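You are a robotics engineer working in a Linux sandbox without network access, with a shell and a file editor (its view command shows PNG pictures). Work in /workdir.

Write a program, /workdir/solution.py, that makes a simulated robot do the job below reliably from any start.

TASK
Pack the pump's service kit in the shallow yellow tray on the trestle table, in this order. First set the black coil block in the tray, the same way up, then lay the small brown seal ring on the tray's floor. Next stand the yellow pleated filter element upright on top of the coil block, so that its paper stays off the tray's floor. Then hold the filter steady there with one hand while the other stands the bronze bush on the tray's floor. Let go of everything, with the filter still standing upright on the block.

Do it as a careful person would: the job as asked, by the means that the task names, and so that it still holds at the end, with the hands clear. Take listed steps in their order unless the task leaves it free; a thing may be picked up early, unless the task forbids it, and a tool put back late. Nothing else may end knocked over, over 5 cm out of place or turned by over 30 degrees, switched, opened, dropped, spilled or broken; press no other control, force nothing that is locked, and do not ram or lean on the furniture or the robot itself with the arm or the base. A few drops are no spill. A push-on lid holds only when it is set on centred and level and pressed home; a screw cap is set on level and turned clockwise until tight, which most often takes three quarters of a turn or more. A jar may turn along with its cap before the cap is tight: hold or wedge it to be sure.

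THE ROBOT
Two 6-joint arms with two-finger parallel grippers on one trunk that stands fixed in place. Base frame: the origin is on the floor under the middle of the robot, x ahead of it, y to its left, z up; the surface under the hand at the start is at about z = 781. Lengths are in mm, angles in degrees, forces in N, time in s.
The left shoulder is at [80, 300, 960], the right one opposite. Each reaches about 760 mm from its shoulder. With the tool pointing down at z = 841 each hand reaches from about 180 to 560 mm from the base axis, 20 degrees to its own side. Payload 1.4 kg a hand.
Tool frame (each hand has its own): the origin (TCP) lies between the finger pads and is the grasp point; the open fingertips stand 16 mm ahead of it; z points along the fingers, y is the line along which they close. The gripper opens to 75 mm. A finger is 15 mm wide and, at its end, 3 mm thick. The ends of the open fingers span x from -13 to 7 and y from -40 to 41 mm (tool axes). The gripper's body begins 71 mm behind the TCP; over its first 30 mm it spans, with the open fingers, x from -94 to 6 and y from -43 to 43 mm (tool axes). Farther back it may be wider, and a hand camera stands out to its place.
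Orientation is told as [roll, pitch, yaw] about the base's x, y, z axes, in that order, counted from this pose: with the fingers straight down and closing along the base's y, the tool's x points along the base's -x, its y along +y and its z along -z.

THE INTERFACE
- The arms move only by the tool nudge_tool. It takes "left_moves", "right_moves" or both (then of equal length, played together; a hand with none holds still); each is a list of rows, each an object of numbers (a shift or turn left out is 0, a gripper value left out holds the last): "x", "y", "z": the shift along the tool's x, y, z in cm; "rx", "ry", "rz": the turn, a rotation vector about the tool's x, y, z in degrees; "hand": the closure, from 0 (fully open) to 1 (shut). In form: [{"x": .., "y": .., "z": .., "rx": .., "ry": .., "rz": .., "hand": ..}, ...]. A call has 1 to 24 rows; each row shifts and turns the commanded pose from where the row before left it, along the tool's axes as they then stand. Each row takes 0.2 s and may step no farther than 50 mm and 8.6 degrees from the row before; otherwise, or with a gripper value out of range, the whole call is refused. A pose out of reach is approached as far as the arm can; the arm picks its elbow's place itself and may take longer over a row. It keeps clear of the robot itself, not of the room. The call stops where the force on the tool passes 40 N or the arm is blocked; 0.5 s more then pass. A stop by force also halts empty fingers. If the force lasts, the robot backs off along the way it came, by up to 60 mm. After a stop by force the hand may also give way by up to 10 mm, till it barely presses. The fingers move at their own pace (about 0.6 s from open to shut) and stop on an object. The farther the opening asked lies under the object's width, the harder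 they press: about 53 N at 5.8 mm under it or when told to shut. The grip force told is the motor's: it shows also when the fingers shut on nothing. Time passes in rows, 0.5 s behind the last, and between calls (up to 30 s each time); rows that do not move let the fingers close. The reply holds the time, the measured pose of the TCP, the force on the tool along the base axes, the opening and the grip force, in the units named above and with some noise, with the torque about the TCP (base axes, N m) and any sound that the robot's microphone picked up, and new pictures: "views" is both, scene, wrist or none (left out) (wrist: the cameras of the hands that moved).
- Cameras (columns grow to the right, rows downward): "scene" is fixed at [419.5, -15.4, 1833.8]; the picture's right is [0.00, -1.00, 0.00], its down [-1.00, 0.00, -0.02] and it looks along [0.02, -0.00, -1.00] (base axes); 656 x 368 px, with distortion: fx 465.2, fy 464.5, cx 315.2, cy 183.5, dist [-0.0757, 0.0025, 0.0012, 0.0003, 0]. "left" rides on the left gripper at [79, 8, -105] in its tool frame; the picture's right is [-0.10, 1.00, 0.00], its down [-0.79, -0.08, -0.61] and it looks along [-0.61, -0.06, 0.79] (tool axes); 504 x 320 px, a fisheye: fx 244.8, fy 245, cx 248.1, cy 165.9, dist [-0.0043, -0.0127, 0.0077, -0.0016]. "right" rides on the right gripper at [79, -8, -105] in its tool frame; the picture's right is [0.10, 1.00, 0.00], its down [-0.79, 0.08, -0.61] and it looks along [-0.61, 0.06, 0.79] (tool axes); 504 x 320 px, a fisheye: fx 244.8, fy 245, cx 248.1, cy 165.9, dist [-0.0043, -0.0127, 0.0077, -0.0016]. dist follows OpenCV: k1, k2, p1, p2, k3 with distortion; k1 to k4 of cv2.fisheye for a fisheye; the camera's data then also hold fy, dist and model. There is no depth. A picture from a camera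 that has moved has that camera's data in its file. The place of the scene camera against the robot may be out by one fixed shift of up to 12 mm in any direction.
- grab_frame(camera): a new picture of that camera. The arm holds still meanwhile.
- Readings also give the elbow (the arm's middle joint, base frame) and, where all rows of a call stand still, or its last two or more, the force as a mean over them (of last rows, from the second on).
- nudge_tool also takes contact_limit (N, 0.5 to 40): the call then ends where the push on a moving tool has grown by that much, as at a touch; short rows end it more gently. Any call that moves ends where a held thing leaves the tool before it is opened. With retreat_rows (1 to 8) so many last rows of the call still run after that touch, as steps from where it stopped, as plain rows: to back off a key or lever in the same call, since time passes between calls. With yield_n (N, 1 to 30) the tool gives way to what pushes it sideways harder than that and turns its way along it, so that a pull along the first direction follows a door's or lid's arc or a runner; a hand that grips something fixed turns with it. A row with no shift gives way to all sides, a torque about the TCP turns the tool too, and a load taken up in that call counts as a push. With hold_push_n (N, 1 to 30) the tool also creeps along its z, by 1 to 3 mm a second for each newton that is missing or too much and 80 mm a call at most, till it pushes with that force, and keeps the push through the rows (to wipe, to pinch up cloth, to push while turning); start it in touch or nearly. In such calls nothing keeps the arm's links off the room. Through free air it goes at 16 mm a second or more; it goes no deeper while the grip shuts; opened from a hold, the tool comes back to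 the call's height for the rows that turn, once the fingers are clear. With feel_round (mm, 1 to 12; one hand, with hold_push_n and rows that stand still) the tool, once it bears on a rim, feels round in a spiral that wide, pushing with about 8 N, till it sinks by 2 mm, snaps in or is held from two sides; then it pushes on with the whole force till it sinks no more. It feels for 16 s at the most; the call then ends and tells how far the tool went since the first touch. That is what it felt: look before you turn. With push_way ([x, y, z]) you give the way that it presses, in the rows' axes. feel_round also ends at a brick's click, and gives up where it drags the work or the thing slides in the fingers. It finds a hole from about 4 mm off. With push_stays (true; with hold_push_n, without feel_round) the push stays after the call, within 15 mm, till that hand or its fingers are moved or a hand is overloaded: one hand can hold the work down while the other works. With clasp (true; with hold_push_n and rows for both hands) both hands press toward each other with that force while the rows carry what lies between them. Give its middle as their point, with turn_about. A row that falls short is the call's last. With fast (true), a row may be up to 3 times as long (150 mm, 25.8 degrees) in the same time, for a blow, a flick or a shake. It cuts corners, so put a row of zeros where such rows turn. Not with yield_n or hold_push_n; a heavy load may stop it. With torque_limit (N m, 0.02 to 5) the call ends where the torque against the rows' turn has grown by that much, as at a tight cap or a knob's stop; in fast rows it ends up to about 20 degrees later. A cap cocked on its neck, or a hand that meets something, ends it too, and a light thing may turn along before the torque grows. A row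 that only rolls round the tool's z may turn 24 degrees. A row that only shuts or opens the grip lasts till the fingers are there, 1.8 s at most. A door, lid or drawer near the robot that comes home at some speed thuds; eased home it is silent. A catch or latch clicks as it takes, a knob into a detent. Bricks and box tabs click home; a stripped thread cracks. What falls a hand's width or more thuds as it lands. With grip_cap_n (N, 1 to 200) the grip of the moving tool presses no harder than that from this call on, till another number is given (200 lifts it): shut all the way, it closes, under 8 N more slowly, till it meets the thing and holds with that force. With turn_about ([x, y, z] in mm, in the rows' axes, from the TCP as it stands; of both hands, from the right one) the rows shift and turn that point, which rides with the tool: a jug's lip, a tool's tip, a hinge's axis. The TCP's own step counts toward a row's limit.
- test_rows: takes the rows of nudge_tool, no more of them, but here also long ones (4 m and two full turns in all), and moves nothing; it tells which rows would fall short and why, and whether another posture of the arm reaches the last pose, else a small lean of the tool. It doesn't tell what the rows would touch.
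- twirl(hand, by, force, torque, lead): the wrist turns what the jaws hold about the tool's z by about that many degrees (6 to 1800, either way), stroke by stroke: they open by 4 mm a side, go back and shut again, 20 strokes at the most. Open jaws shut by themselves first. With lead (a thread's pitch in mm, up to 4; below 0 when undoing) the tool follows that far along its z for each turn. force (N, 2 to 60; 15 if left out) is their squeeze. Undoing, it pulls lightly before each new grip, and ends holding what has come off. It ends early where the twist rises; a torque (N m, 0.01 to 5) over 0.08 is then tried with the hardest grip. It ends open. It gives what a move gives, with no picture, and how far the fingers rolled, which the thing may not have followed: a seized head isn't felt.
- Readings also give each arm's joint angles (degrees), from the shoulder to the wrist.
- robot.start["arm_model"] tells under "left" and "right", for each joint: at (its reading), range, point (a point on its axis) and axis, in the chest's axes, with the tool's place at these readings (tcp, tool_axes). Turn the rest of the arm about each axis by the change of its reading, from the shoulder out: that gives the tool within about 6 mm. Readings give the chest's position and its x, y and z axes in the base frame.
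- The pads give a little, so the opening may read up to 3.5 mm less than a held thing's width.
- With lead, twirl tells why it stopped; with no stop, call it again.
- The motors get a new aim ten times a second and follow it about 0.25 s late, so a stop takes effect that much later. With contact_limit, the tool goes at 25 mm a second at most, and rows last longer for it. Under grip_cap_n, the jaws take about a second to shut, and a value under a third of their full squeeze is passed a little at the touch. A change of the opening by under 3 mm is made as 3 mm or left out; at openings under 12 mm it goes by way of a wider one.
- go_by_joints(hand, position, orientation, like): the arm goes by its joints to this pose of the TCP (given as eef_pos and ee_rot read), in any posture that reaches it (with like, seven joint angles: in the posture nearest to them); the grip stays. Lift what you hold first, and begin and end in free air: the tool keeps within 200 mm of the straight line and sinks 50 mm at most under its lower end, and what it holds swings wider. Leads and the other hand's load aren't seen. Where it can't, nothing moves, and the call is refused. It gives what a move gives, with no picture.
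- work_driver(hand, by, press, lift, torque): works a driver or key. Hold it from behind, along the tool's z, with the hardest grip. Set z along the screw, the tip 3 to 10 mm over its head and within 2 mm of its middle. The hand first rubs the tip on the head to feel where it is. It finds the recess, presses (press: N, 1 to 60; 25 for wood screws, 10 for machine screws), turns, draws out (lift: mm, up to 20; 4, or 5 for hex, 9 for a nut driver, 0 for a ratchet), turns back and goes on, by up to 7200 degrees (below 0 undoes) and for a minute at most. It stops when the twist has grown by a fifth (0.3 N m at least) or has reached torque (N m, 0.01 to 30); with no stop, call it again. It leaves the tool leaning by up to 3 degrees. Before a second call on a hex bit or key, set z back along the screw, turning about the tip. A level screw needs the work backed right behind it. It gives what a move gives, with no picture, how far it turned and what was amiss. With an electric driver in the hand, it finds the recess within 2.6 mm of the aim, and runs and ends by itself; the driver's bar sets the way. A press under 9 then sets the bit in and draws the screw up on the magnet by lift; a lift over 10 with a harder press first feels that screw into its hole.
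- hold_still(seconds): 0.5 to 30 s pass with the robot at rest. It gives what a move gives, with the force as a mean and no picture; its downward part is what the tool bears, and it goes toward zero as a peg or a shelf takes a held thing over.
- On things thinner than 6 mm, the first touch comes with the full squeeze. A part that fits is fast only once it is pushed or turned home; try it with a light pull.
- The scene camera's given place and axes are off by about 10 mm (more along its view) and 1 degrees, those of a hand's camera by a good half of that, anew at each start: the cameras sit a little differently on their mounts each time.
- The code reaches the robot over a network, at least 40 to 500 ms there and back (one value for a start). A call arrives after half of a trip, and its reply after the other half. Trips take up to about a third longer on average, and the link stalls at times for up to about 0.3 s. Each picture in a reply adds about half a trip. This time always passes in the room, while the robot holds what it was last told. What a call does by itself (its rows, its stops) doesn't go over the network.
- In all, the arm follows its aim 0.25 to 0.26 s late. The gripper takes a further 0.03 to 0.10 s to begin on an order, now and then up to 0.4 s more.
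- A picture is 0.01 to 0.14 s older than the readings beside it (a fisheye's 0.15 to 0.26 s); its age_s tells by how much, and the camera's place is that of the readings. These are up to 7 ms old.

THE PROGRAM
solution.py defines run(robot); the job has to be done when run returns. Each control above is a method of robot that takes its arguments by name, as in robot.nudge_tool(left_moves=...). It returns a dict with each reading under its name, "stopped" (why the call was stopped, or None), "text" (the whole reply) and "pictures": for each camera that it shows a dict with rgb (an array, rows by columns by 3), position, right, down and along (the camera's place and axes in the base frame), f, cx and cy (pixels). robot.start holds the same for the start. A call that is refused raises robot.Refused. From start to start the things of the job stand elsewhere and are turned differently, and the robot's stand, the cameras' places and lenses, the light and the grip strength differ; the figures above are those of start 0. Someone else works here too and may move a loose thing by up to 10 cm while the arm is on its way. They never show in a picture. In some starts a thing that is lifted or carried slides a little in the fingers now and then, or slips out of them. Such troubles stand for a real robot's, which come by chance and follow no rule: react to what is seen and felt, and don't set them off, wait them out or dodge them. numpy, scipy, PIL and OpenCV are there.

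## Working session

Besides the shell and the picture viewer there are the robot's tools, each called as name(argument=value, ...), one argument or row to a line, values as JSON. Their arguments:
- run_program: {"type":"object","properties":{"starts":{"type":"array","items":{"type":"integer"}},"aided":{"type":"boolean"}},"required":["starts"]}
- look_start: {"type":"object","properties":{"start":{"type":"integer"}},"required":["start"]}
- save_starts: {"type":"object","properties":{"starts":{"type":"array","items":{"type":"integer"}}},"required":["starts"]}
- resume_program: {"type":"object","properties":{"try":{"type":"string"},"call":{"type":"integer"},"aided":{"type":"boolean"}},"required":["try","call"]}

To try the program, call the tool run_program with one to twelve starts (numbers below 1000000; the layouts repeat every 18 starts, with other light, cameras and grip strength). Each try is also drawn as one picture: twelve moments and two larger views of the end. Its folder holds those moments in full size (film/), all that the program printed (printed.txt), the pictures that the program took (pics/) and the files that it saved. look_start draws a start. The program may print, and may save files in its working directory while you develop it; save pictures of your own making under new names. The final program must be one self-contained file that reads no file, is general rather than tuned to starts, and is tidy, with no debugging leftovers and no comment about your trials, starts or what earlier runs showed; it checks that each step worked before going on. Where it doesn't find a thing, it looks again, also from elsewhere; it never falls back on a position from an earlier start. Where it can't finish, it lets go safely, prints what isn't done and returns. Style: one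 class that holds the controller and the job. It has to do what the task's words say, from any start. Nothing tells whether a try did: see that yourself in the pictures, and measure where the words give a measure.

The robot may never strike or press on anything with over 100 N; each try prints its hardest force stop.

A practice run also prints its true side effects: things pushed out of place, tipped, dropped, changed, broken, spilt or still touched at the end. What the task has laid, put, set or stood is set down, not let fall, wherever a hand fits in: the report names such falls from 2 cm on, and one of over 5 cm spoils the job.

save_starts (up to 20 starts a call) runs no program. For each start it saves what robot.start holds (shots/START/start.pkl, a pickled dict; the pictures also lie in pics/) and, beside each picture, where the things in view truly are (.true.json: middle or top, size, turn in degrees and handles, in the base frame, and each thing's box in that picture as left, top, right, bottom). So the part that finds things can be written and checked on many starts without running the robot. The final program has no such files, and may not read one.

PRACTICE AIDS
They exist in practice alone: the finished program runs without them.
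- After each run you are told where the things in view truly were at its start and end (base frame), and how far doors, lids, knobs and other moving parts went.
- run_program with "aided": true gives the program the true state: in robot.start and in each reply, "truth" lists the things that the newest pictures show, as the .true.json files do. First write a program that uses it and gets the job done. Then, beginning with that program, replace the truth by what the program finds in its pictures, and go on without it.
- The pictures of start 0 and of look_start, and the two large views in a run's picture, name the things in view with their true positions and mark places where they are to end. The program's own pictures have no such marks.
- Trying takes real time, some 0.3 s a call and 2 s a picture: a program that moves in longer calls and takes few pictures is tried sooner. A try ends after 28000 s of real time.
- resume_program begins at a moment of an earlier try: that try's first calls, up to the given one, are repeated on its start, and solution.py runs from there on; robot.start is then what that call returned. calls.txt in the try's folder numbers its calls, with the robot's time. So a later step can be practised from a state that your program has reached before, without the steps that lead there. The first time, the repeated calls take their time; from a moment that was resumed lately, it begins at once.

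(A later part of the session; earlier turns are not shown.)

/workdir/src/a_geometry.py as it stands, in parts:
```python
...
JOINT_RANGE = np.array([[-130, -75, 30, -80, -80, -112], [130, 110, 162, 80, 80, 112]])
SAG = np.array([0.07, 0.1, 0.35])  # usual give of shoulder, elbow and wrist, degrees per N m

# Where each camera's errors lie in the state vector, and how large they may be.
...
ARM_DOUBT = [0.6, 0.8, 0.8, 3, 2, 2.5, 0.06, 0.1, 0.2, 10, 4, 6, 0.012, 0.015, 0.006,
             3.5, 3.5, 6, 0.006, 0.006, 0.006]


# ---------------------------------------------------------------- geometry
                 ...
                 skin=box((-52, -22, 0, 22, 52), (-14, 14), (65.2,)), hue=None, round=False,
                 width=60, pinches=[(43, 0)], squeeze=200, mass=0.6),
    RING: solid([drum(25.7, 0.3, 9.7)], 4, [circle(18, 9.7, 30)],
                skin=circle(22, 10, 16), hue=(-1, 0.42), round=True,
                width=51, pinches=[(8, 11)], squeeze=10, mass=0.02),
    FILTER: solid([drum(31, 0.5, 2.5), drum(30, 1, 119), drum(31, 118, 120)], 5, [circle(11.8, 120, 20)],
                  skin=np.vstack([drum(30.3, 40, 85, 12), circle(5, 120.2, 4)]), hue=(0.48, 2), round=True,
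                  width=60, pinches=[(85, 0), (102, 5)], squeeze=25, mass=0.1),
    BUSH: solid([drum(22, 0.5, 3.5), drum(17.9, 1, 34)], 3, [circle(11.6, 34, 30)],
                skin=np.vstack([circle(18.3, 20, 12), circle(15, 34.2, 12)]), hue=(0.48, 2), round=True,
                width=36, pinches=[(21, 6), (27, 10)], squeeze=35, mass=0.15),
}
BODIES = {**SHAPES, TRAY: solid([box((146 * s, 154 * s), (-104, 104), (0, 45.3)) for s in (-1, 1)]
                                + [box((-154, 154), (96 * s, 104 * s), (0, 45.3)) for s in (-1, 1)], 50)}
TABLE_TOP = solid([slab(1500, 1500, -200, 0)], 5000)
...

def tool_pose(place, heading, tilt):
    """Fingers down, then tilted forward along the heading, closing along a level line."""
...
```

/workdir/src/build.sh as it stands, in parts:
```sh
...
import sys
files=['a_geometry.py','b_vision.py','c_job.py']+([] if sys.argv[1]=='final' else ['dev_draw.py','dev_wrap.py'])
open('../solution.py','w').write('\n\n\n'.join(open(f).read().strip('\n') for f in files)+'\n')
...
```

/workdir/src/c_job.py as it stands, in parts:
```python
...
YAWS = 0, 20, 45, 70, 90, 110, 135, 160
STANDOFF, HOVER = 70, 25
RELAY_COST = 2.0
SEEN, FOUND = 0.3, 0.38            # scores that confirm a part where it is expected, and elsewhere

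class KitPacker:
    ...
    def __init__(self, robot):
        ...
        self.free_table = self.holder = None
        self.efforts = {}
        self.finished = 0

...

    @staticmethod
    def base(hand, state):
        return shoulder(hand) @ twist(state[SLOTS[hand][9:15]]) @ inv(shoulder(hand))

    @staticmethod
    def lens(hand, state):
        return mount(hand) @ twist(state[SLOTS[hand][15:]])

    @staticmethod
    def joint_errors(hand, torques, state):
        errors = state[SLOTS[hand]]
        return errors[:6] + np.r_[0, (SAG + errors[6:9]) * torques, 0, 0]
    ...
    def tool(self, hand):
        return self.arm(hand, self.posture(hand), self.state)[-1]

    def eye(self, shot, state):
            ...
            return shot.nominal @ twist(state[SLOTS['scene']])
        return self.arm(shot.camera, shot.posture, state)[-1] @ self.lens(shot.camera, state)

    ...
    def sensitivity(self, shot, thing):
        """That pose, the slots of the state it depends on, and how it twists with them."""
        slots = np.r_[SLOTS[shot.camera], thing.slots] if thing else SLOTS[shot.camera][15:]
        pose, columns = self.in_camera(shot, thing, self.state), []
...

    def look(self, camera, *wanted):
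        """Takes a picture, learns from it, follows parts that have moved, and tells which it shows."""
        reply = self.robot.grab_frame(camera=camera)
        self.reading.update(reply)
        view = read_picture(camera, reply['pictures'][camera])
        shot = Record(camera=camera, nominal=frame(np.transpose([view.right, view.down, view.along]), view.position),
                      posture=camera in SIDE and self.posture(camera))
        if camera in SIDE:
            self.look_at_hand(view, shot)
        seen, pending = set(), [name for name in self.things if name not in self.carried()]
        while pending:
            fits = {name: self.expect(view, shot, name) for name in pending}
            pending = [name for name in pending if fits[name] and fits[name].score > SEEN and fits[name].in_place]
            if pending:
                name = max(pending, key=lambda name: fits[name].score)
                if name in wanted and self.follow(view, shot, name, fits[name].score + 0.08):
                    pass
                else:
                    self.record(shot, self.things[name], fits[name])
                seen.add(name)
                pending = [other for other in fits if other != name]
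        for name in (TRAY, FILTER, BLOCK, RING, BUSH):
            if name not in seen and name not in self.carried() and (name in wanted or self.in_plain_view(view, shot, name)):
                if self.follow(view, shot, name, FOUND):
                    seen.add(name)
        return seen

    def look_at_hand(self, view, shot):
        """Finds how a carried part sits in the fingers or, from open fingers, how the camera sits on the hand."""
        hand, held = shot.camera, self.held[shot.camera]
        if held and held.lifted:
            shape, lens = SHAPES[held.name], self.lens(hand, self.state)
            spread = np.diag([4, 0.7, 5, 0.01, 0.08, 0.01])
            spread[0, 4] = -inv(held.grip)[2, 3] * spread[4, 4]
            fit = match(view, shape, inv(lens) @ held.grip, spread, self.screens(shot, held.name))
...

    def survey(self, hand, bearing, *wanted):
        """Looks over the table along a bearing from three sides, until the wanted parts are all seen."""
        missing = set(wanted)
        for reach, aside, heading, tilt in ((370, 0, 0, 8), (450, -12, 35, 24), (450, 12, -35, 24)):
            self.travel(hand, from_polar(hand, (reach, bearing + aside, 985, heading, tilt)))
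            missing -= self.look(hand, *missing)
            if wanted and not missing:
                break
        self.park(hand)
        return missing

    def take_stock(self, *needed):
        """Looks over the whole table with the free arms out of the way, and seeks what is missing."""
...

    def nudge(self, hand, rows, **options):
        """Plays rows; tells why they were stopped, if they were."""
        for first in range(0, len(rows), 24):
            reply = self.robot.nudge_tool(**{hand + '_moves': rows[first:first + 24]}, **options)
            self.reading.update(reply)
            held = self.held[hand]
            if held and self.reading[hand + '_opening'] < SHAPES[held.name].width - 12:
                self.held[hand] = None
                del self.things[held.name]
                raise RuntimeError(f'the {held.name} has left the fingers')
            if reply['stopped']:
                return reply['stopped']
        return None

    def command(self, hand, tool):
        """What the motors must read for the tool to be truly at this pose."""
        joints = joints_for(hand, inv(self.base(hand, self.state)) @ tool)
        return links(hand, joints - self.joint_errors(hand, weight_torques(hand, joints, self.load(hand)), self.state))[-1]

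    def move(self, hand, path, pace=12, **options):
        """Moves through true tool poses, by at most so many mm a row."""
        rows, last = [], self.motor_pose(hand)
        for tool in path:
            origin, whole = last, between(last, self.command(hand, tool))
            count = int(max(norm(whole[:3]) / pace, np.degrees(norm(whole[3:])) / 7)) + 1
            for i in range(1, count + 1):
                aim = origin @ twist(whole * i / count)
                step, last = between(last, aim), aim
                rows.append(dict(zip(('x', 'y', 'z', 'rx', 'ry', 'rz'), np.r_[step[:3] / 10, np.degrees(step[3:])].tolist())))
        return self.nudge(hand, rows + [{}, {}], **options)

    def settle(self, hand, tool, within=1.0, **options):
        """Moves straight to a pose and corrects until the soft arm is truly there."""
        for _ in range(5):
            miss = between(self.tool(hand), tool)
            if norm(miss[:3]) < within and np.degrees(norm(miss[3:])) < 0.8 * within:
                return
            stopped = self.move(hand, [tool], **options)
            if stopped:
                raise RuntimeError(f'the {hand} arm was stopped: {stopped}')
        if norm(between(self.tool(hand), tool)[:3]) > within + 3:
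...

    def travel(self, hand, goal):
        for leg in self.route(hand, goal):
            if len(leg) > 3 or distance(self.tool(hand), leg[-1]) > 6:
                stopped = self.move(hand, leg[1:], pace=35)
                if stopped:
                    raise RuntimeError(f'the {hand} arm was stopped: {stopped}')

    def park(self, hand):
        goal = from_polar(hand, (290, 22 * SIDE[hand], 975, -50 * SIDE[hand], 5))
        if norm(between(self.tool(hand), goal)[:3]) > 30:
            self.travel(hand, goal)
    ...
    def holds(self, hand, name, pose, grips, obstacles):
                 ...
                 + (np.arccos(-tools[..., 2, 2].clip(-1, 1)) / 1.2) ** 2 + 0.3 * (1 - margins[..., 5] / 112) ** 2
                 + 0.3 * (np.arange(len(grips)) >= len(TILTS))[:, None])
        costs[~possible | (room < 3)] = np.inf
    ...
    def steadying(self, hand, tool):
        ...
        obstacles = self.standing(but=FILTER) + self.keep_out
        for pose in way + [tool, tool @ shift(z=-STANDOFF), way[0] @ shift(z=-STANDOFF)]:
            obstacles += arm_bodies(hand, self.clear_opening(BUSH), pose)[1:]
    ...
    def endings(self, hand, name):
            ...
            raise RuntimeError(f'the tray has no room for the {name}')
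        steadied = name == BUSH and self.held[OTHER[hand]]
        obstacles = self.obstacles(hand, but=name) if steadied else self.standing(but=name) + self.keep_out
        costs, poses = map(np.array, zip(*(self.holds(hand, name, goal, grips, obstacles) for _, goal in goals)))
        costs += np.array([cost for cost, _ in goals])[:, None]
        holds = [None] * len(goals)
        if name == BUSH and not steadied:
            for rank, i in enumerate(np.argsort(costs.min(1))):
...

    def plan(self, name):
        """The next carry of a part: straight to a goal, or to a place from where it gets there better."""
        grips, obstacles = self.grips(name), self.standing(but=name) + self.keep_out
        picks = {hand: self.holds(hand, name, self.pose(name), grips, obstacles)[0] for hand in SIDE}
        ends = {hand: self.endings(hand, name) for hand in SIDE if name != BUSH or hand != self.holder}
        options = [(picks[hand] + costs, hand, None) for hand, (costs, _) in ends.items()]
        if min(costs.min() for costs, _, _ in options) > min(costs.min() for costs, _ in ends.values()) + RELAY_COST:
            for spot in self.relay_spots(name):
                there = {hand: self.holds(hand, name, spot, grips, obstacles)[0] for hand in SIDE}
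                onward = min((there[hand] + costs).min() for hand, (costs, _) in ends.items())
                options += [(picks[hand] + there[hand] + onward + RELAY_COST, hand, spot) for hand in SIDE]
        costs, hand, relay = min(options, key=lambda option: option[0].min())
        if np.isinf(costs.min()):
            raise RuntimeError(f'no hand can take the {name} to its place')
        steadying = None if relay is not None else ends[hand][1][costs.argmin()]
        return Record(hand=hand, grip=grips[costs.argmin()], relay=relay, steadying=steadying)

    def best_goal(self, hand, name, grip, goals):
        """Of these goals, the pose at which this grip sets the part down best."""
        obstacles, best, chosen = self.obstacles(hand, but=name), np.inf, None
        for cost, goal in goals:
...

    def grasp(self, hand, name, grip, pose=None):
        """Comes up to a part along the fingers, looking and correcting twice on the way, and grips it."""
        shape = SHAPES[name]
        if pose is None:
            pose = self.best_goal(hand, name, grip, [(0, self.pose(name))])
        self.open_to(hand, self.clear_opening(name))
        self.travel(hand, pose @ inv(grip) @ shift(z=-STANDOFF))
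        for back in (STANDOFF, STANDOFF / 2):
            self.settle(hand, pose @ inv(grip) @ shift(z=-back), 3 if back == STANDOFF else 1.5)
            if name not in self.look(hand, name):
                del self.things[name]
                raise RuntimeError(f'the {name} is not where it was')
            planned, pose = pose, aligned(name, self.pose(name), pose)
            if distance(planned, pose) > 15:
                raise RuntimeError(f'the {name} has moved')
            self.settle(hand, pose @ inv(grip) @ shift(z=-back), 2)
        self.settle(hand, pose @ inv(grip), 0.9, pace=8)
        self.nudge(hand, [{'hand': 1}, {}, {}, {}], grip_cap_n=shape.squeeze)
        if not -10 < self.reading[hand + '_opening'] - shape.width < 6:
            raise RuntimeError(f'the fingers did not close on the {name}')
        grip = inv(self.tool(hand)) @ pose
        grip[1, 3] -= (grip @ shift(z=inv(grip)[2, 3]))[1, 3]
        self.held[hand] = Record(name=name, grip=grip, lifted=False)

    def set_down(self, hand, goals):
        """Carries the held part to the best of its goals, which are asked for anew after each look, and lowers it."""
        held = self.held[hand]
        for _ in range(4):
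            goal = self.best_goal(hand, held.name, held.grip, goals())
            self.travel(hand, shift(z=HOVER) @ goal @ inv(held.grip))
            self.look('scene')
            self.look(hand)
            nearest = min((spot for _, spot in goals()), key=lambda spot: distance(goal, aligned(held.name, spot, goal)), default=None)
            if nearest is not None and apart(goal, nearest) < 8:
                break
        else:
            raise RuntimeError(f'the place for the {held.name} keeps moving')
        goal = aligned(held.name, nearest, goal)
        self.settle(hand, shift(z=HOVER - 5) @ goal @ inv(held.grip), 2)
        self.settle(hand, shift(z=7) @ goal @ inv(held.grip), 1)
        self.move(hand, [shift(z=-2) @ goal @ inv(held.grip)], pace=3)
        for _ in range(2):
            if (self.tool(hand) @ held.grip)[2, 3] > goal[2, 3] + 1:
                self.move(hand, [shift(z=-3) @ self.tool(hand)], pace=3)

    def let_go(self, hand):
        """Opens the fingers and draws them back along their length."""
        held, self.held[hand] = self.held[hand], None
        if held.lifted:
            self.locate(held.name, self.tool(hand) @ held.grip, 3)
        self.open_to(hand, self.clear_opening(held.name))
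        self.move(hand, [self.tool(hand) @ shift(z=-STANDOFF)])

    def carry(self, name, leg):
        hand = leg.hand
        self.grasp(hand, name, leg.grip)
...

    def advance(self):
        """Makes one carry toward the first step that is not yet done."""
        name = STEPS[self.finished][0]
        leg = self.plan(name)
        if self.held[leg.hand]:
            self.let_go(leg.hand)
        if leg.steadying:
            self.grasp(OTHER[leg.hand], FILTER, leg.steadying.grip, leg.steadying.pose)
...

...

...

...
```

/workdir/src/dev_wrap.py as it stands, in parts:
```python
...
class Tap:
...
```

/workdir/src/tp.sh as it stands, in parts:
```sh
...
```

```bash
cd /workdir/src; export OMP_NUM_THREADS=1 PYTHONPATH=$PYTHONPATH:.; cat > /tmp/e.py <<'E'
from ed import *
A='a_geometry.py'; C='c_job.py'
sub(A,'''SAG = np.array([0.07, 0.1, 0.35])  # usual give of shoulder, elbow and wrist, degrees per N m
''','''SAG = np.array([0.07, 0.1, 0.35])  # unread give of shoulder, elbow and wrist, degrees per N m
SOFTNESS = np.array([0.7, 0.7, 0.7, 5.7, 5.7, 5.7])      # how far a motor trails its aim, degrees per N m
FRICTION = np.array([0.15, 0.55, 0.5, 0.35, 0.25, 0.15])  # how far it trails while it turns, degrees
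''',
'''             3.5, 3.5, 6, 0.006, 0.006, 0.006]
''','''             3.5, 3.5, 6, 0.006, 0.006, 0.006]
PLAY = [0.12, 0.15, 0.2, 0.3, 0.3, 0.3]                   # joint errors that change from place to place
''',
"width=60, pinches=[(43, 0)], squeeze=200, mass=0.6","width=60, give=6, pinches=[(39, 0)], squeeze=200, mass=1.1, relay_cost=2",
"width=51, pinches=[(8, 11)], squeeze=10, mass=0.02","width=51, give=25, pinches=[(7, 11)], squeeze=10, mass=0.01, relay_cost=1",
"width=60, pinches=[(85, 0), (102, 5)], squeeze=25, mass=0.1","width=60, give=9, pinches=[(80, 0), (100, 5)], squeeze=20, mass=0.13, relay_cost=3",
"width=36, pinches=[(21, 6), (27, 10)], squeeze=35, mass=0.15","width=36, give=5, pinches=[(20, 6), (26, 10)], squeeze=35, mass=0.18, relay_cost=2",
"for s in (-1, 1)], 50)}","for s in (-1, 1)], 50),\n          RING: solid([drum(25.7, -5, 9.7)], 8)}",
'''def tool_pose(''','''def droop(hand, joints, load):
    """How far each joint must be aimed past its angle to bear a load (kg) at the TCP."""
    heights = np.array([links(hand, joints + step)[-1][2, 3] for step in np.vstack([np.zeros(6), np.eye(6)])])
    return SOFTNESS * load * 9.81e-3 * np.degrees(heights[1:] - heights[0])


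def tool_pose(''')
sub(C,"RELAY_COST = 2.0\n","",
'''        self.efforts = {}
''','''        self.efforts, self.tried = {}, {}
        self.play = {hand: self.extend(np.zeros(6), PLAY) for hand in SIDE}
        self.aim = {hand: self.joints(hand) for hand in SIDE}      # the joint angles last commanded
''')
method(C,'posture','''
    def joints(self, hand):
        return joints_for(hand, self.motor_pose(hand))

    def posture(self, hand, joints=None):
        joints = self.joints(hand) if joints is None else joints
        return Record(joints=joints, torques=weight_torques(hand, joints, self.load(hand)), play=self.play[hand])
''')
method(C,'joint_errors','''
    @staticmethod
    def joint_errors(hand, posture, state):
        errors = state[SLOTS[hand]]
        return errors[:6] + np.r_[0, (SAG + errors[6:9]) * posture.torques, 0, 0] + state[posture.play]
''')
method(C,'arm','''
    def true_tool(self, hand, posture, state):
        return self.base(hand, state) @ links(hand, posture.joints + self.joint_errors(hand, posture, state))[-1]
''')
sub(C,"self.arm(hand, self.posture(hand), self.state)[-1]","self.true_tool(hand, self.posture(hand), self.state)",
"self.arm(shot.camera, shot.posture, state)[-1]","self.true_tool(shot.camera, shot.posture, state)",
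"np.r_[SLOTS[shot.camera], thing.slots] if thing","np.r_[shot.slots, thing.slots] if thing")
method(C,'locate','''
    def extend(self, values, doubts):
        """Adds unknowns to the state and returns their slots."""
        count = len(self.state)
        self.state, self.prior = np.r_[self.state, values], np.r_[self.prior, values]
        self.doubt = np.r_[self.doubt, doubts]
        self.covariance = np.pad(self.covariance, (0, len(values))) + np.diag(np.r_[np.zeros(count), doubts] ** 2)
        return np.arange(count, len(self.state))

    def locate(self, name, pose, doubt, attitude=np.eye(4)):
        """Starts a new estimate for a part that has come to rest near this pose."""
        pose = pose @ inv(attitude)
        slots = self.extend([*pose[:2, 3], self.support(name, pose), yaw_of(pose)], [doubt, doubt, 0.5, doubt])
        self.things[name] = Record(slots=slots, attitude=attitude, seen=False)
''')
method(C,'look','''
    def look(self, camera, *wanted):
        """Takes a picture, learns from it, follows parts that have moved, and tells which it shows."""
        reply = self.robot.grab_frame(camera=camera)
        self.reading.update(reply)
        view = read_picture(camera, reply['pictures'][camera])
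        if camera == 'scene':
            nominal = frame(np.transpose([view.right, view.down, view.along]), view.position)
            shot = Record(camera=camera, slots=SLOTS[camera], nominal=nominal)
        else:
            shot = Record(camera=camera, slots=np.r_[SLOTS[camera], self.play[camera]], posture=self.posture(camera))
            self.look_at_hand(view, shot)
        seen, pending = set(), [name for name in self.things if name not in self.carried()]
        while True:
            fits = {name: self.expect(view, shot, name) for name in pending}
            confirmed = [name for name, fit in fits.items() if fit and fit.score > SEEN and fit.in_place]
            if not confirmed:
                break
            name = max(confirmed, key=lambda name: fits[name].score)
            if name not in wanted or not self.follow(view, shot, name, fits[name].score + 0.08):
                self.record(shot, self.things[name], fits[name])
            seen.add(name)
            pending.remove(name)
        for name in (TRAY, FILTER, BLOCK, RING, BUSH):
            if name not in seen and name not in self.carried():
                gone = self.in_plain_view(view, shot, name)
                if (gone or name in wanted) and self.follow(view, shot, name, FOUND):
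                    seen.add(name)
                elif gone:
                    self.things[name].seen = False
        for name in seen:
            self.things[name].seen = True
        return seen
''')
sub(C,'''        if held and held.lifted:
            shape, lens''','''        if held and held.lifted and held.name != RING:
            shape, lens''')
method(C,'survey','''
    def survey(self, hand, bearing, *wanted):
        """Looks over the table along a bearing from three sides, until the wanted parts are all seen."""
        missing = set(wanted)
        for reach, aside, heading, tilt in ((370, 0, 0, 8), (450, -12, 35, 24), (450, 12, -35, 24)):
            self.travel(hand, from_polar(hand, (reach, bearing + aside, 985, heading, tilt)))
            missing -= self.look(hand, *missing)
            if wanted and not missing:
                break
        self.park(hand)
''')
method(C,'take_stock','''
    def missing(self):
        """Forgets the parts that were not seen where they should be, and names all that are not known."""
        self.things = {name: thing for name, thing in self.things.items() if thing.seen}
        return [name for name in SHAPES if name not in self.things]

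    def take_stock(self):
        """Looks over the whole table with the arms out of the way, and seeks what is missing."""
        for hand in SIDE:
            self.park(hand)
        self.look('scene', *SHAPES)
        if self.missing():
            self.look('scene', *self.missing())
        for inward, hand in product((25, 55, 0), SIDE):
            if self.missing():
                self.survey(hand, -inward * SIDE[hand], *self.missing())
        if self.missing():
            raise RuntimeError('not found: ' + ', '.join(self.missing()))
''')
method(C,'nudge','''
    def nudge(self, hand, rows, **options):
        """Plays rows and checks that they ran through and that a held part is still there."""
        for first in range(0, len(rows), 24):
            self.reading.update(self.robot.nudge_tool(**{hand + '_moves': rows[first:first + 24]}, **options))
            if self.reading['stopped']:
                self.aim[hand] = self.joints(hand)
            held = self.held[hand]
            if held and not self.has_in_fingers(hand, held.name):
                self.held[hand] = None
                self.things.pop(held.name, None)
                raise RuntimeError(f'the {held.name} has left the fingers')
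            if self.reading['stopped']:
                raise RuntimeError(self.reading['stopped'])

    def has_in_fingers(self, hand, name):
        return -SHAPES[name].give < self.reading[hand + '_opening'] - SHAPES[name].width < 6

    def steer(self, hand, aims, pace):
        """Leads the motors' aim through joint angles, by at most so many mm a row."""
        rows, last = [], links(hand, self.aim[hand])[-1]
        for aim in aims:
            origin, whole = last, between(last, links(hand, aim)[-1])
            count = int(max(norm(whole[:3]) / pace, np.degrees(norm(whole[3:])) / 7)) + 1
            for i in range(1, count + 1):
                pose = origin @ twist(whole * i / count)
                step, last = between(last, pose), pose
                rows.append(dict(zip(ROW_KEYS, np.r_[step[:3] / 10, np.degrees(step[3:])].tolist())))
        self.aim[hand] = aims[-1]
        self.nudge(hand, rows + [{}, {}])

    def bearing_aim(self, hand, joints):
        """The aim at which the arm just bears its load at these joint angles."""
        return joints + droop(hand, joints, self.load(hand))

    def relax(self, hand):
        """Stays in place, pushes on nothing, and takes up or gives up the weight of a part."""
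        self.steer(hand, [self.bearing_aim(hand, self.joints(hand))], 8)
''')
method(C,'command','''
    def command(self, hand, tool):
        """What the joints must read for the tool to be truly at this pose."""
        joints = joints_for(hand, inv(self.base(hand, self.state)) @ tool)
        return joints - self.joint_errors(hand, self.posture(hand, joints), self.state)
''')
method(C,'move','''
    def move(self, hand, path, pace=12):
        """Moves through true tool poses, with each joint's aim leading by its friction."""
        joints, aims = self.joints(hand), []
        lead = self.aim[hand] - self.bearing_aim(hand, joints)
        for tool in path:
            target = self.command(hand, tool)
            way = np.sign(target - joints)
            lead = np.where(np.abs(target - joints) > 0.08, way * np.maximum(way * lead, FRICTION), lead)
            aims += [self.bearing_aim(hand, angles) + lead for angles in ([target] if aims else [joints, target])]
            joints = target
        self.steer(hand, aims, pace)
''')
method(C,'settle','''
    def settle(self, hand, tool, within, pace=12):
        """Moves straight to a pose and corrects until the soft arm is truly there."""
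        for _ in range(4):
            miss = between(self.tool(hand), tool)
            if norm(miss[:3]) < within and np.degrees(norm(miss[3:])) < within:
                return
            self.move(hand, [tool], pace)
        if norm(between(self.tool(hand), tool)[:3]) > within + 4:
            raise RuntimeError(f'the {hand} arm does not get to its pose')
''')
method(C,'travel','''
    def travel(self, hand, goal):
        """Goes to a pose through free air, where only friction can keep the arm from its aim."""
        for leg in self.route(hand, goal):
            if len(leg) > 3 or distance(self.tool(hand), leg[-1]) > 6:
                self.move(hand, leg[1:], pace=35)
                rest = self.bearing_aim(hand, self.joints(hand))
                self.aim[hand] = np.clip(self.aim[hand], rest - FRICTION, rest + FRICTION)
        self.play[hand] = self.extend(np.zeros(6), PLAY)
''')
sub(C,"STANDOFF, HOVER = 70, 25\n","STANDOFF, HOVER = 70, 25\nROW_KEYS = 'x', 'y', 'z', 'rx', 'ry', 'rz'\n")
method(C,'grips','''
    @staticmethod
    def grips(name):
        """A part's pose in the tool, for each pinch and each tilt of the hand; the fingertips stay over its foot."""
        grips = []
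        for (height, ahead), tilt in product(SHAPES[name].pinches, TILTS):
            tool = tool_pose((0, 0, height), 0, tilt) @ shift(z=-ahead)
            tip = (tool @ shift(6.5, 0, 16))[2, 3]
            grips.append(inv(shift(z=max(0, 1.5 - tip)) @ tool))
        return np.array(grips)
''')
sub(C,"+ 0.3 * (np.arange(len(grips)) >= len(TILTS))[:, None])","+ (np.arange(len(grips)) >= len(TILTS))[:, None])",
'''        steadied = name == BUSH and self.held[OTHER[hand]]
        obstacles = self.obstacles(hand, but=name) if steadied else self.standing(but=name) + self.keep_out
''','''        obstacles = self.standing(but=name) + self.keep_out
''',"if name == BUSH and not steadied:","if name == BUSH:",
"        for pose in way + [tool,","        for pose in way + [shift(z=-70) @ way[-1], tool,")
method(C,'plan','''
    def plan(self, name):
        """The next carry of a part: straight to a goal, or to a place from where it gets there better."""
        grips, obstacles, extra = self.grips(name), self.standing(but=name) + self.keep_out, SHAPES[name].relay_cost
        picks = {hand: self.holds(hand, name, self.pose(name), grips, obstacles)[0]
                 + self.tried.setdefault((hand, name), np.zeros(len(grips))) for hand in SIDE}
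        ends = {hand: self.endings(hand, name) for hand in SIDE if name != BUSH or hand != self.holder}
        options = [(picks[hand] + costs, hand, None) for hand, (costs, _) in ends.items()]
        if min(costs.min() for costs, _, _ in options) > min(costs.min() for costs, _ in ends.values()) + extra:
            for spot in self.relay_spots(name):
                there = {hand: self.holds(hand, name, spot, grips, obstacles)[0] for hand in SIDE}
                onward = min((there[hand] + costs).min() for hand, (costs, _) in ends.items())
                options += [(picks[hand] + there[hand] + onward + extra, hand, spot) for hand in SIDE]
        costs, hand, relay = min(options, key=lambda option: option[0].min())
        if np.isinf(costs.min()):
            raise RuntimeError(f'no hand can take the {name} to its place')
        self.tried[hand, name] += 0.1 + 0.3 * (costs == costs.min())
        steadying = None if relay is not None else ends[hand][1][costs.argmin()]
        return Record(hand=hand, grip=grips[costs.argmin()], relay=relay, steadying=steadying)
''')
method(C,'grasp','''
    def grasp(self, hand, name, grip, pose=None):
        """Comes up to a part along the fingers, looking and correcting on the way, and grips it."""
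        if pose is None:
            pose = self.best_goal(hand, name, grip, [(0, self.pose(name))])
        self.open_to(hand, self.clear_opening(name))
        self.travel(hand, pose @ inv(grip) @ shift(z=-STANDOFF))
        for back, within in ((STANDOFF, 5), (STANDOFF / 2, 2), (0, 1.5)):
            self.settle(hand, pose @ inv(grip) @ shift(z=-back), within)
            if name not in self.look(hand, name):
                self.things[name].seen = False
                raise RuntimeError(f'the {name} is not where it was')
            planned, pose = pose, aligned(name, self.pose(name), pose)
            if distance(planned, pose) > 15:
                raise RuntimeError(f'the {name} has moved')
            self.settle(hand, pose @ inv(grip) @ shift(z=-back), within)
        self.nudge(hand, [{'hand': 1}, {}, {}, {}], grip_cap_n=SHAPES[name].squeeze)
        if not self.has_in_fingers(hand, name):
            raise RuntimeError(f'the fingers did not close on the {name}')
        grip = inv(self.tool(hand)) @ pose
        grip[1, 3] -= (grip @ shift(z=inv(grip)[2, 3]))[1, 3]
        self.held[hand] = Record(name=name, grip=grip, lifted=False)
''')
method(C,'set_down','''
    def set_down(self, hand, goals):
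        """Carries the held part to the best of its goals, which are asked for anew after each look, and lowers it."""
        held = self.held[hand]
        for _ in range(4):
            goal = self.best_goal(hand, held.name, held.grip, goals())
            self.travel(hand, shift(z=HOVER) @ goal @ inv(held.grip))
            self.look('scene')
            for height, within in ((HOVER, 3), (10, 1.2)):
                self.settle(hand, shift(z=height) @ goal @ inv(held.grip), within)
                self.look(hand)
                spots = [aligned(held.name, spot, goal) for _, spot in goals()]
                planned, goal = goal, min(spots, key=lambda spot: distance(goal, spot), default=None)
                if goal is None or distance(planned, goal) > 10:
                    break
                self.settle(hand, shift(z=height) @ goal @ inv(held.grip), within)
            else:
                return self.lower(hand, goal @ inv(held.grip))
        raise RuntimeError(f'the place for the {held.name} keeps moving')

    def lower(self, hand, tool):
        """Goes down through a pose until the held part bears on something, and gives its weight over to that."""
        for depth in (4, 9, 14):
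            self.move(hand, [shift(z=-depth) @ tool], pace=3)
            if self.tool(hand)[2, 3] > tool[2, 3] - depth + 2.5:
                break
        held = self.held[hand]
        self.locate(held.name, self.tool(hand) @ held.grip, 3)
        held.lifted = False
        self.relax(hand)
''')
method(C,'let_go','''
    def let_go(self, hand):
        """Opens the fingers, draws them back along their length and looks at what they have left."""
        name, self.held[hand] = self.held[hand].name, None
        self.open_to(hand, self.clear_opening(name))
        self.move(hand, [self.tool(hand) @ shift(z=-STANDOFF)])
        self.look(hand, name)
''')
method(C,'carry','')
method(C,'advance','''
    def advance(self):
        """Makes one carry toward the first step that is not yet done."""
        name = STEPS[self.finished][0]
        leg = self.plan(name)
        hand = leg.hand
        if leg.steadying:
            self.grasp(self.holder, FILTER, leg.steadying.grip, leg.steadying.pose)
            self.relax(self.holder)
        self.grasp(hand, name, leg.grip)
        tool = self.tool(hand)
        self.held[hand].lifted = True
        self.relax(hand)
        self.move(hand, [shift(z=HOVER) @ tool], pace=6)
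        self.look(hand)
        self.set_down(hand, lambda: self.goals(name) if leg.relay is None else [(0, leg.relay)])
        self.let_go(hand)
        if leg.steadying:
            self.park(hand)
            if not self.has_in_fingers(self.holder, FILTER):
                raise RuntimeError('the filter was not held to the end')
            self.let_go(self.holder)
        self.finished += leg.relay is None
''')
method(C,'clear_hands','''
    def clear_hands(self):
        """Sets down whatever is carried, lets go of everything and backs away."""
        for hand in sorted(SIDE, key=lambda hand: hand == self.holder):
            held = self.held[hand]
            if held and held.lifted:
                self.set_down(hand, lambda: [(0, spot) for spot in self.relay_spots(held.name)])
            if held:
                self.let_go(hand)
            elif self.gap(hand) < 45:
                self.open_to(hand, 60)
''')
method(C,'calibrate','''
    def calibrate(self):
        """Shows the parts to all three cameras, then shares out the table and the hands' roles."""
        for hand in SIDE:
            self.park(hand)
        self.look('scene', *SHAPES)
        parts = [self.pose(name) for name in self.things if name != TRAY]
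        middle = np.mean(parts, 0) if parts else shift(500, 0)
        for hand in SIDE:
            self.survey(hand, to_polar(hand, middle)[1])
        self.take_stock()
        tray = self.pose(TRAY)
        outward = -np.sign((inv(tray) @ middle)[1, 3])
        self.keep_out.append((solid([box((-260, 260), (130 * outward, 420 * outward), (0, 120))], 500), tray))
        self.free_table = ConvexHull([self.pose(name)[:2, 3] for name in SHAPES], qhull_options='QJ').equations
        self.holder = 'right' if tray[1, 3] < middle[1, 3] else 'left'
''')
method(C,'run','''
    def run(self):
        for _ in range(20):
            try:
                self.clear_hands()
                if self.holder is None:
                    self.calibrate()
                else:
                    self.take_stock()
                while not all(self.in_place(name) for name, _ in STEPS[:self.finished]):
                    self.finished -= 1
                if self.finished == len(STEPS):
                    print('The kit is packed.')
                    return
                self.advance()
            except (RuntimeError, self.robot.Refused) as trouble:
                print(f'Trying again: {trouble}.')
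        for _, undone in STEPS[self.finished:]:
            print(f'Not done: {undone}.')
''')
sub(C,"            if name not in self.look(hand, name):\n                self.things[name].seen = False\n","            if name not in self.look(hand, name):\n                self.things[name].seen = False\n")
sub('dev_wrap.py',"""                    'TEXT '+repr([l for l in r['text'].split('\\n') if not l.startswith(('left_','right_','time','chest'))]) if [l for l in r['text'].split('\\n') if not l.startswith(('left_','right_','time','chest'))] else '')""",
"""                    *[l for l in r['text'].split('\\n') if not l.startswith(('left_','right_','time','chest','stopped')) and 'joints allow' not in l])""",
"    def let_go(s,hand):","""    def move(s,hand,path,*a,**k):
        super().move(hand,path,*a,**k); T=s.tool(hand); say('         miss',T[:3,3]-path[-1][:3,3],np.degrees(between(path[-1],T)[3:]))
    def let_go(s,hand):""")
E
python /tmp/e.py; sed -n '/def run(robot)/,$p' c_job.py; tail -30 c_job.py
```

```text
def run(robot):
    KitPacker(robot).run()
            self.survey(hand, to_polar(hand, middle)[1])
        self.take_stock()
        tray = self.pose(TRAY)
        outward = -np.sign((inv(tray) @ middle)[1, 3])
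        self.keep_out.append((solid([box((-260, 260), (130 * outward, 420 * outward), (0, 120))], 500), tray))
        self.free_table = ConvexHull([self.pose(name)[:2, 3] for name in SHAPES], qhull_options='QJ').equations
        self.holder = 'right' if tray[1, 3] < middle[1, 3] else 'left'

    def run(self):
        for _ in range(20):
            try:
                self.clear_hands()
                if self.holder is None:
                    self.calibrate()
                else:
                    self.take_stock()
                while not all(self.in_place(name) for name, _ in STEPS[:self.finished]):
                    self.finished -= 1
                if self.finished == len(STEPS):
                    print('The kit is packed.')
                    return
                self.advance()
            except (RuntimeError, self.robot.Refused) as trouble:
                print(f'Trying again: {trouble}.')
        for _, undone in STEPS[self.finished:]:
            print(f'Not done: {undone}.')


def run(robot):
    KitPacker(robot).run()
```

```bash
cd /workdir/src; export OMP_NUM_THREADS=1 PYTHONPATH=$PYTHONPATH:.; cat > /tmp/e.py <<'E'
from ed import *
C='c_job.py'
sub(C,'''            elif self.gap(hand) < 45:
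                self.open_to(hand, 60)
''','',
'''        if not self.has_in_fingers(hand, name):
            raise RuntimeError(f'the fingers did''','''        if not self.has_in_fingers(hand, name):
            self.open_to(hand, 75)
            raise RuntimeError(f'the fingers did''',
'''            if self.reading['stopped']:
                self.aim[hand] = self.joints(hand)
            held = self.held[hand]
            if held and not self.has_in_fingers(hand, held.name):
''','''            held, stopped = self.held[hand], self.reading['stopped'] or ''
            if stopped:
                self.aim[hand] = self.joints(hand)
            if held and ('left the tool' in stopped or not self.has_in_fingers(hand, held.name)):
''','''            if self.reading['stopped']:
                raise RuntimeError(self.reading['stopped'])''','''            if stopped:
                raise RuntimeError(stopped)''')
sub('t_plan.py',"h='left' if left_moves else 'right'; T=K.motor_pose(h); s.calls+=1","h='left' if left_moves else 'right'; T=s.cmd.setdefault(h,K.motor_pose(h)); s.calls+=1; q=K.joints(h)",
"s.t=0; s.calls=0","s.t=0; s.calls=0; s.cmd={}",
"            if 'hand' in row:","            a=joints_for(h,T); a=a-droop(h,q,K.load(h)); q=np.clip(q,a-FRICTION*1.1,a+FRICTION*1.1)\n            if 'hand' in row:",
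"        s.r[h+'_eef_pos']=T[:3,3];","        s.cmd[h]=T; T=links(h,q)[-1]; s.r[h+'_eef_pos']=T[:3,3];",
"            if n not in K.things: K.locate(n,tr[n],1)\n","            if n not in K.things: K.locate(n,tr[n],1)\n            K.things[n].seen=True\n",
"""    ch=K.clear_hands; n=[0]
    def clear():
        n[0]+=1
        if n[0]>1: raise StopIteration
        ch()
    K.clear_hands=clear
""","""    import builtins; n=[0]
    def print(*a,**k):
        builtins.print(*a,**k)
        if str(a[0]).startswith('Trying'):
            n[0]+=1
            if n[0]>2: raise StopIteration
""")
E
python /tmp/e.py; bash tp.sh 0 3 8 11; bash build.sh
```

```text
0 R:coil r498 h36 t20 > r527 h0 [-20. -20.] | Trying again: no hand can take the seal ring to its place.
Trying again: no hand can take the seal ring to its place.
Trying again: no hand can take the seal ring to its place.
[10s] 8 R:coil r513 h40 t20 > r505 h-13 [ 70. -17.] | R:seal r623 h0 t38 > r375 h-30 [-60. -20.] | R:filt r719 h-30 t82 > r492 h-30 [ 60. -20.] | R:filt r496 h44 t44L:bush r658 h0 t50 > r584 h-45 [-59.  40.] |  > r496 h44 [ 59. -20.] | The kit is packed.
[25s] 3 L:coil r419 h-17 t44 > r472 h47 RELAY | R:coil r636 h-16 t50 > r525 h-13 [ 72. -37.] | L:seal r548 h0 t38 > r598 h30 [-60. -20.] | R:filt r645 h0 t50 > r515 h0 [ 60. -40.] | R:filt r514 h44 t44L:bush r697 h0 t55 > r554 h-45 [-60.  40.] |  > r514 h44 [ 59. -40.] | The kit is packed.
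[30s] 11 R:coil r560 h31 t30 > r571 h-16 [ 41. -37.] | R:seal r589 h0 t30 > r443 h-30 [-90. -40.] | L:filt r593 h0 t67 > r707 h0 [ 30. -41.] | R:filt r561 h45 t50L:bush r528 h0 t30 > r561 h45 [-90.  40.] |  > r561 h45 [ 30. -40.] | The kit is packed.
[16s] 
```

```bash
cd /workdir/src; sed -i 's/(26, 10)\]/(27, 10)]/' a_geometry.py; bash tp.sh 0 1; bash build.sh
```

```text
0 R:coil r499 h36 t30 > r588 h1 [ 41. -40.] | L:seal r421 h0 t10 > r468 h0 RELAY | R:seal r546 h0 t30 > r454 h-15 [-90. -40.] | R:filt r645 h0 t50 > r579 h0 [ 30. -40.] | R:filt r578 h15 t44L:bush r577 h0 t55 > r683 h0 [-88.  38.] |  > r578 h15 [ 30. -40.] | The kit is packed.
[15s] 1 R:coil r541 h-61 t38 > r578 h5 [ 72. -42.] | R:seal r487 h0 t20 > r413 h0 [-90. -20.] | R:filt r648 h0 t50 > r568 h0 [ 60. -40.] | R:filt r567 h45 t50L:bush r573 h0 t38 > r614 h-15 [-90.  39.] |  > r567 h45 [ 59. -40.] | The kit is packed.
[16s] 
```

run_program(
  starts=[7,0,2,4],
  aided=true,
)

```text
start 7: the program ran to its end; ended at 648 s after 254 calls; force stops 0; side effects: none; picture: runs/006_start7/film.png
truly, at the start (base frame, mm): coil block middle [367.0, 82.0, 813.0], turned 15.0 degrees; kit tray middle [500.0, -160.0, 803.0], turned 0.0 degrees; small shaft seal middle [489.0, 228.0, 786.0], turned 10.0 degrees; filter element middle [495.0, 0.0, 841.0], turned -34.0 degrees; large bronze bush middle [677.0, 49.0, 798.0], turned 14.0 degrees; gear pump middle [492.0, -429.0, 837.0], turned -80.0 degrees; yellow rag middle [553.0, -617.0, 792.0], its own corners [[471.0, -565.0, 784.0], [470.0, -577.0, 789.0], [457.0, -587.0, 791.0], [475.0, -563.0, 801.0]], 28% lying open
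truly, at the end (base frame, mm): coil block middle [560.0, -200.0, 817.0], turned 0.0 degrees; kit tray middle [500.0, -160.0, 803.0], turned 0.0 degrees; small shaft seal middle [439.0, -178.0, 790.0], turned -81.0 degrees; filter element middle [562.0, -201.0, 910.0], turned -58.0 degrees; large bronze bush middle [413.0, -117.0, 802.0], turned -49.0 degrees; gear pump middle [492.0, -429.0, 837.0], turned -80.0 degrees; yellow rag middle [553.0, -617.0, 792.0], its own corners [[471.0, -565.0, 784.0], [470.0, -577.0, 789.0], [457.0, -587.0, 791.0], [475.0, -563.0, 801.0]], 28% lying open; hardener pail middle [500.0, 810.0, 924.0], turned -60.0 degrees
Trying again: the bush has moved.
The kit is packed.

start 0: the program ran to its end; ended at 1975 s after 835 calls; force stops 0; side effects: none; picture: runs/006_start0/film.png
truly, at the start (base frame, mm): coil block middle [465.0, -8.0, 813.0], turned 72.0 degrees; kit tray middle [608.0, -253.0, 803.0], turned 2.0 degrees; small shaft seal middle [479.0, 237.0, 786.0], turned -46.0 degrees; filter element middle [634.0, -5.0, 841.0], turned -74.0 degrees; large bronze bush middle [617.0, 118.0, 798.0], turned -155.0 degrees; gear pump middle [492.0, -479.0, 837.0], turned -80.0 degrees; yellow rag middle [553.0, -667.0, 792.0], its own corners [[471.0, -615.0, 784.0], [470.0, -627.0, 789.0], [457.0, -637.0, 791.0], [475.0, -613.0, 801.0]], 28% lying open
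truly, at the end (base frame, mm): coil block middle [642.0, -291.0, 817.0], turned 2.0 degrees; kit tray middle [609.0, -253.0, 803.0], turned 2.0 degrees; small shaft seal middle [521.0, -296.0, 790.0], turned -119.0 degrees; filter element middle [643.0, -289.0, 910.0], turned -100.0 degrees; large bronze bush middle [520.0, -54.0, 798.0], turned 177.0 degrees; hardener pail middle [500.0, 760.0, 924.0], turned -60.0 degrees; gear pump middle [492.0, -479.0, 837.0], turned -80.0 degrees; pail lid middle [500.0, 760.0, 1075.0], turned -60.0 degrees
Trying again: the left arm does not get to its pose.
Trying again: the left hand cannot have the bush there.
Trying again: the left hand cannot have the bush there.
Trying again: the left arm does not get to its pose.
Trying again: the left hand cannot have the bush there.
Trying again: the left arm does not get to its pose.
Trying again: the left hand cannot have the bush there.
Trying again: the left arm does not get to its pose.
Trying again: the right arm does not get to its pose.
Not done: the bush is not stood in the tray with the filter held.

start 2: the program ran to its end; ended at 481 s after 227 calls; force stops 0; side effects: none; picture: runs/006_start2/film.png
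truly, at the start (base frame, mm): coil block middle [368.0, 21.0, 813.0], turned -95.0 degrees; kit tray middle [417.0, -252.0, 803.0], turned 0.0 degrees; small shaft seal middle [488.0, 124.0, 786.0], turned -17.0 degrees; filter element middle [537.0, 24.0, 841.0], turned 170.0 degrees; large bronze bush middle [669.0, 107.0, 798.0], turned -128.0 degrees; gear pump middle [492.0, -479.0, 837.0], turned -80.0 degrees; yellow rag middle [553.0, -667.0, 792.0], its own corners [[471.0, -615.0, 784.0], [470.0, -627.0, 789.0], [457.0, -637.0, 791.0], [475.0, -613.0, 801.0]], 28% lying open
truly, at the end (base frame, mm): coil block middle [479.0, -293.0, 817.0], turned 180.0 degrees; kit tray middle [417.0, -252.0, 803.0], turned 0.0 degrees; small shaft seal middle [356.0, -270.0, 790.0], turned -137.0 degrees; filter element middle [482.0, -291.0, 910.0], turned 137.0 degrees; large bronze bush middle [328.0, -213.0, 802.0], turned 161.0 degrees; gear pump middle [492.0, -479.0, 837.0], turned -80.0 degrees; yellow rag middle [553.0, -667.0, 792.0], its own corners [[471.0, -615.0, 784.0], [470.0, -627.0, 789.0], [457.0, -637.0, 791.0], [475.0, -613.0, 801.0]], 28% lying open; hardener pail middle [500.0, 760.0, 924.0], turned -60.0 degrees; pail lid middle [500.0, 760.0, 1075.0], turned -60.0 degrees
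The kit is packed.

start 4: the program ran to its end; ended at 586 s after 254 calls; force stops 0; side effects: none; picture: runs/006_start4/film.png
truly, at the start (base frame, mm): coil block middle [415.0, 100.0, 813.0], turned -153.0 degrees; kit tray middle [470.0, -112.0, 803.0], turned 9.0 degrees; small shaft seal middle [446.0, 238.0, 786.0], turned -56.0 degrees; filter element middle [648.0, 89.0, 841.0], turned -64.0 degrees; large bronze bush middle [685.0, 241.0, 798.0], turned -58.0 degrees; gear pump middle [492.0, -379.0, 837.0], turned -80.0 degrees; yellow rag middle [553.0, -567.0, 792.0], its own corners [[471.0, -515.0, 784.0], [470.0, -527.0, 789.0], [457.0, -537.0, 791.0], [475.0, -513.0, 801.0]], 28% lying open
truly, at the end (base frame, mm): coil block middle [414.0, -141.0, 817.0], turned 144.0 degrees; kit tray middle [470.0, -112.0, 803.0], turned 9.0 degrees; small shaft seal middle [458.0, -70.0, 790.0], turned -134.0 degrees; filter element middle [413.0, -144.0, 910.0], turned -83.0 degrees; large bronze bush middle [551.0, -74.0, 802.0], turned -110.0 degrees; gear pump middle [492.0, -379.0, 837.0], turned -80.0 degrees; yellow rag middle [553.0, -567.0, 792.0], its own corners [[471.0, -515.0, 784.0], [470.0, -527.0, 789.0], [457.0, -537.0, 791.0], [475.0, -513.0, 801.0]], 28% lying open
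Trying again: the coil block has moved.
Trying again: the left arm does not get to its pose.
Trying again: the filter element has left the fingers.
The kit is packed.
```

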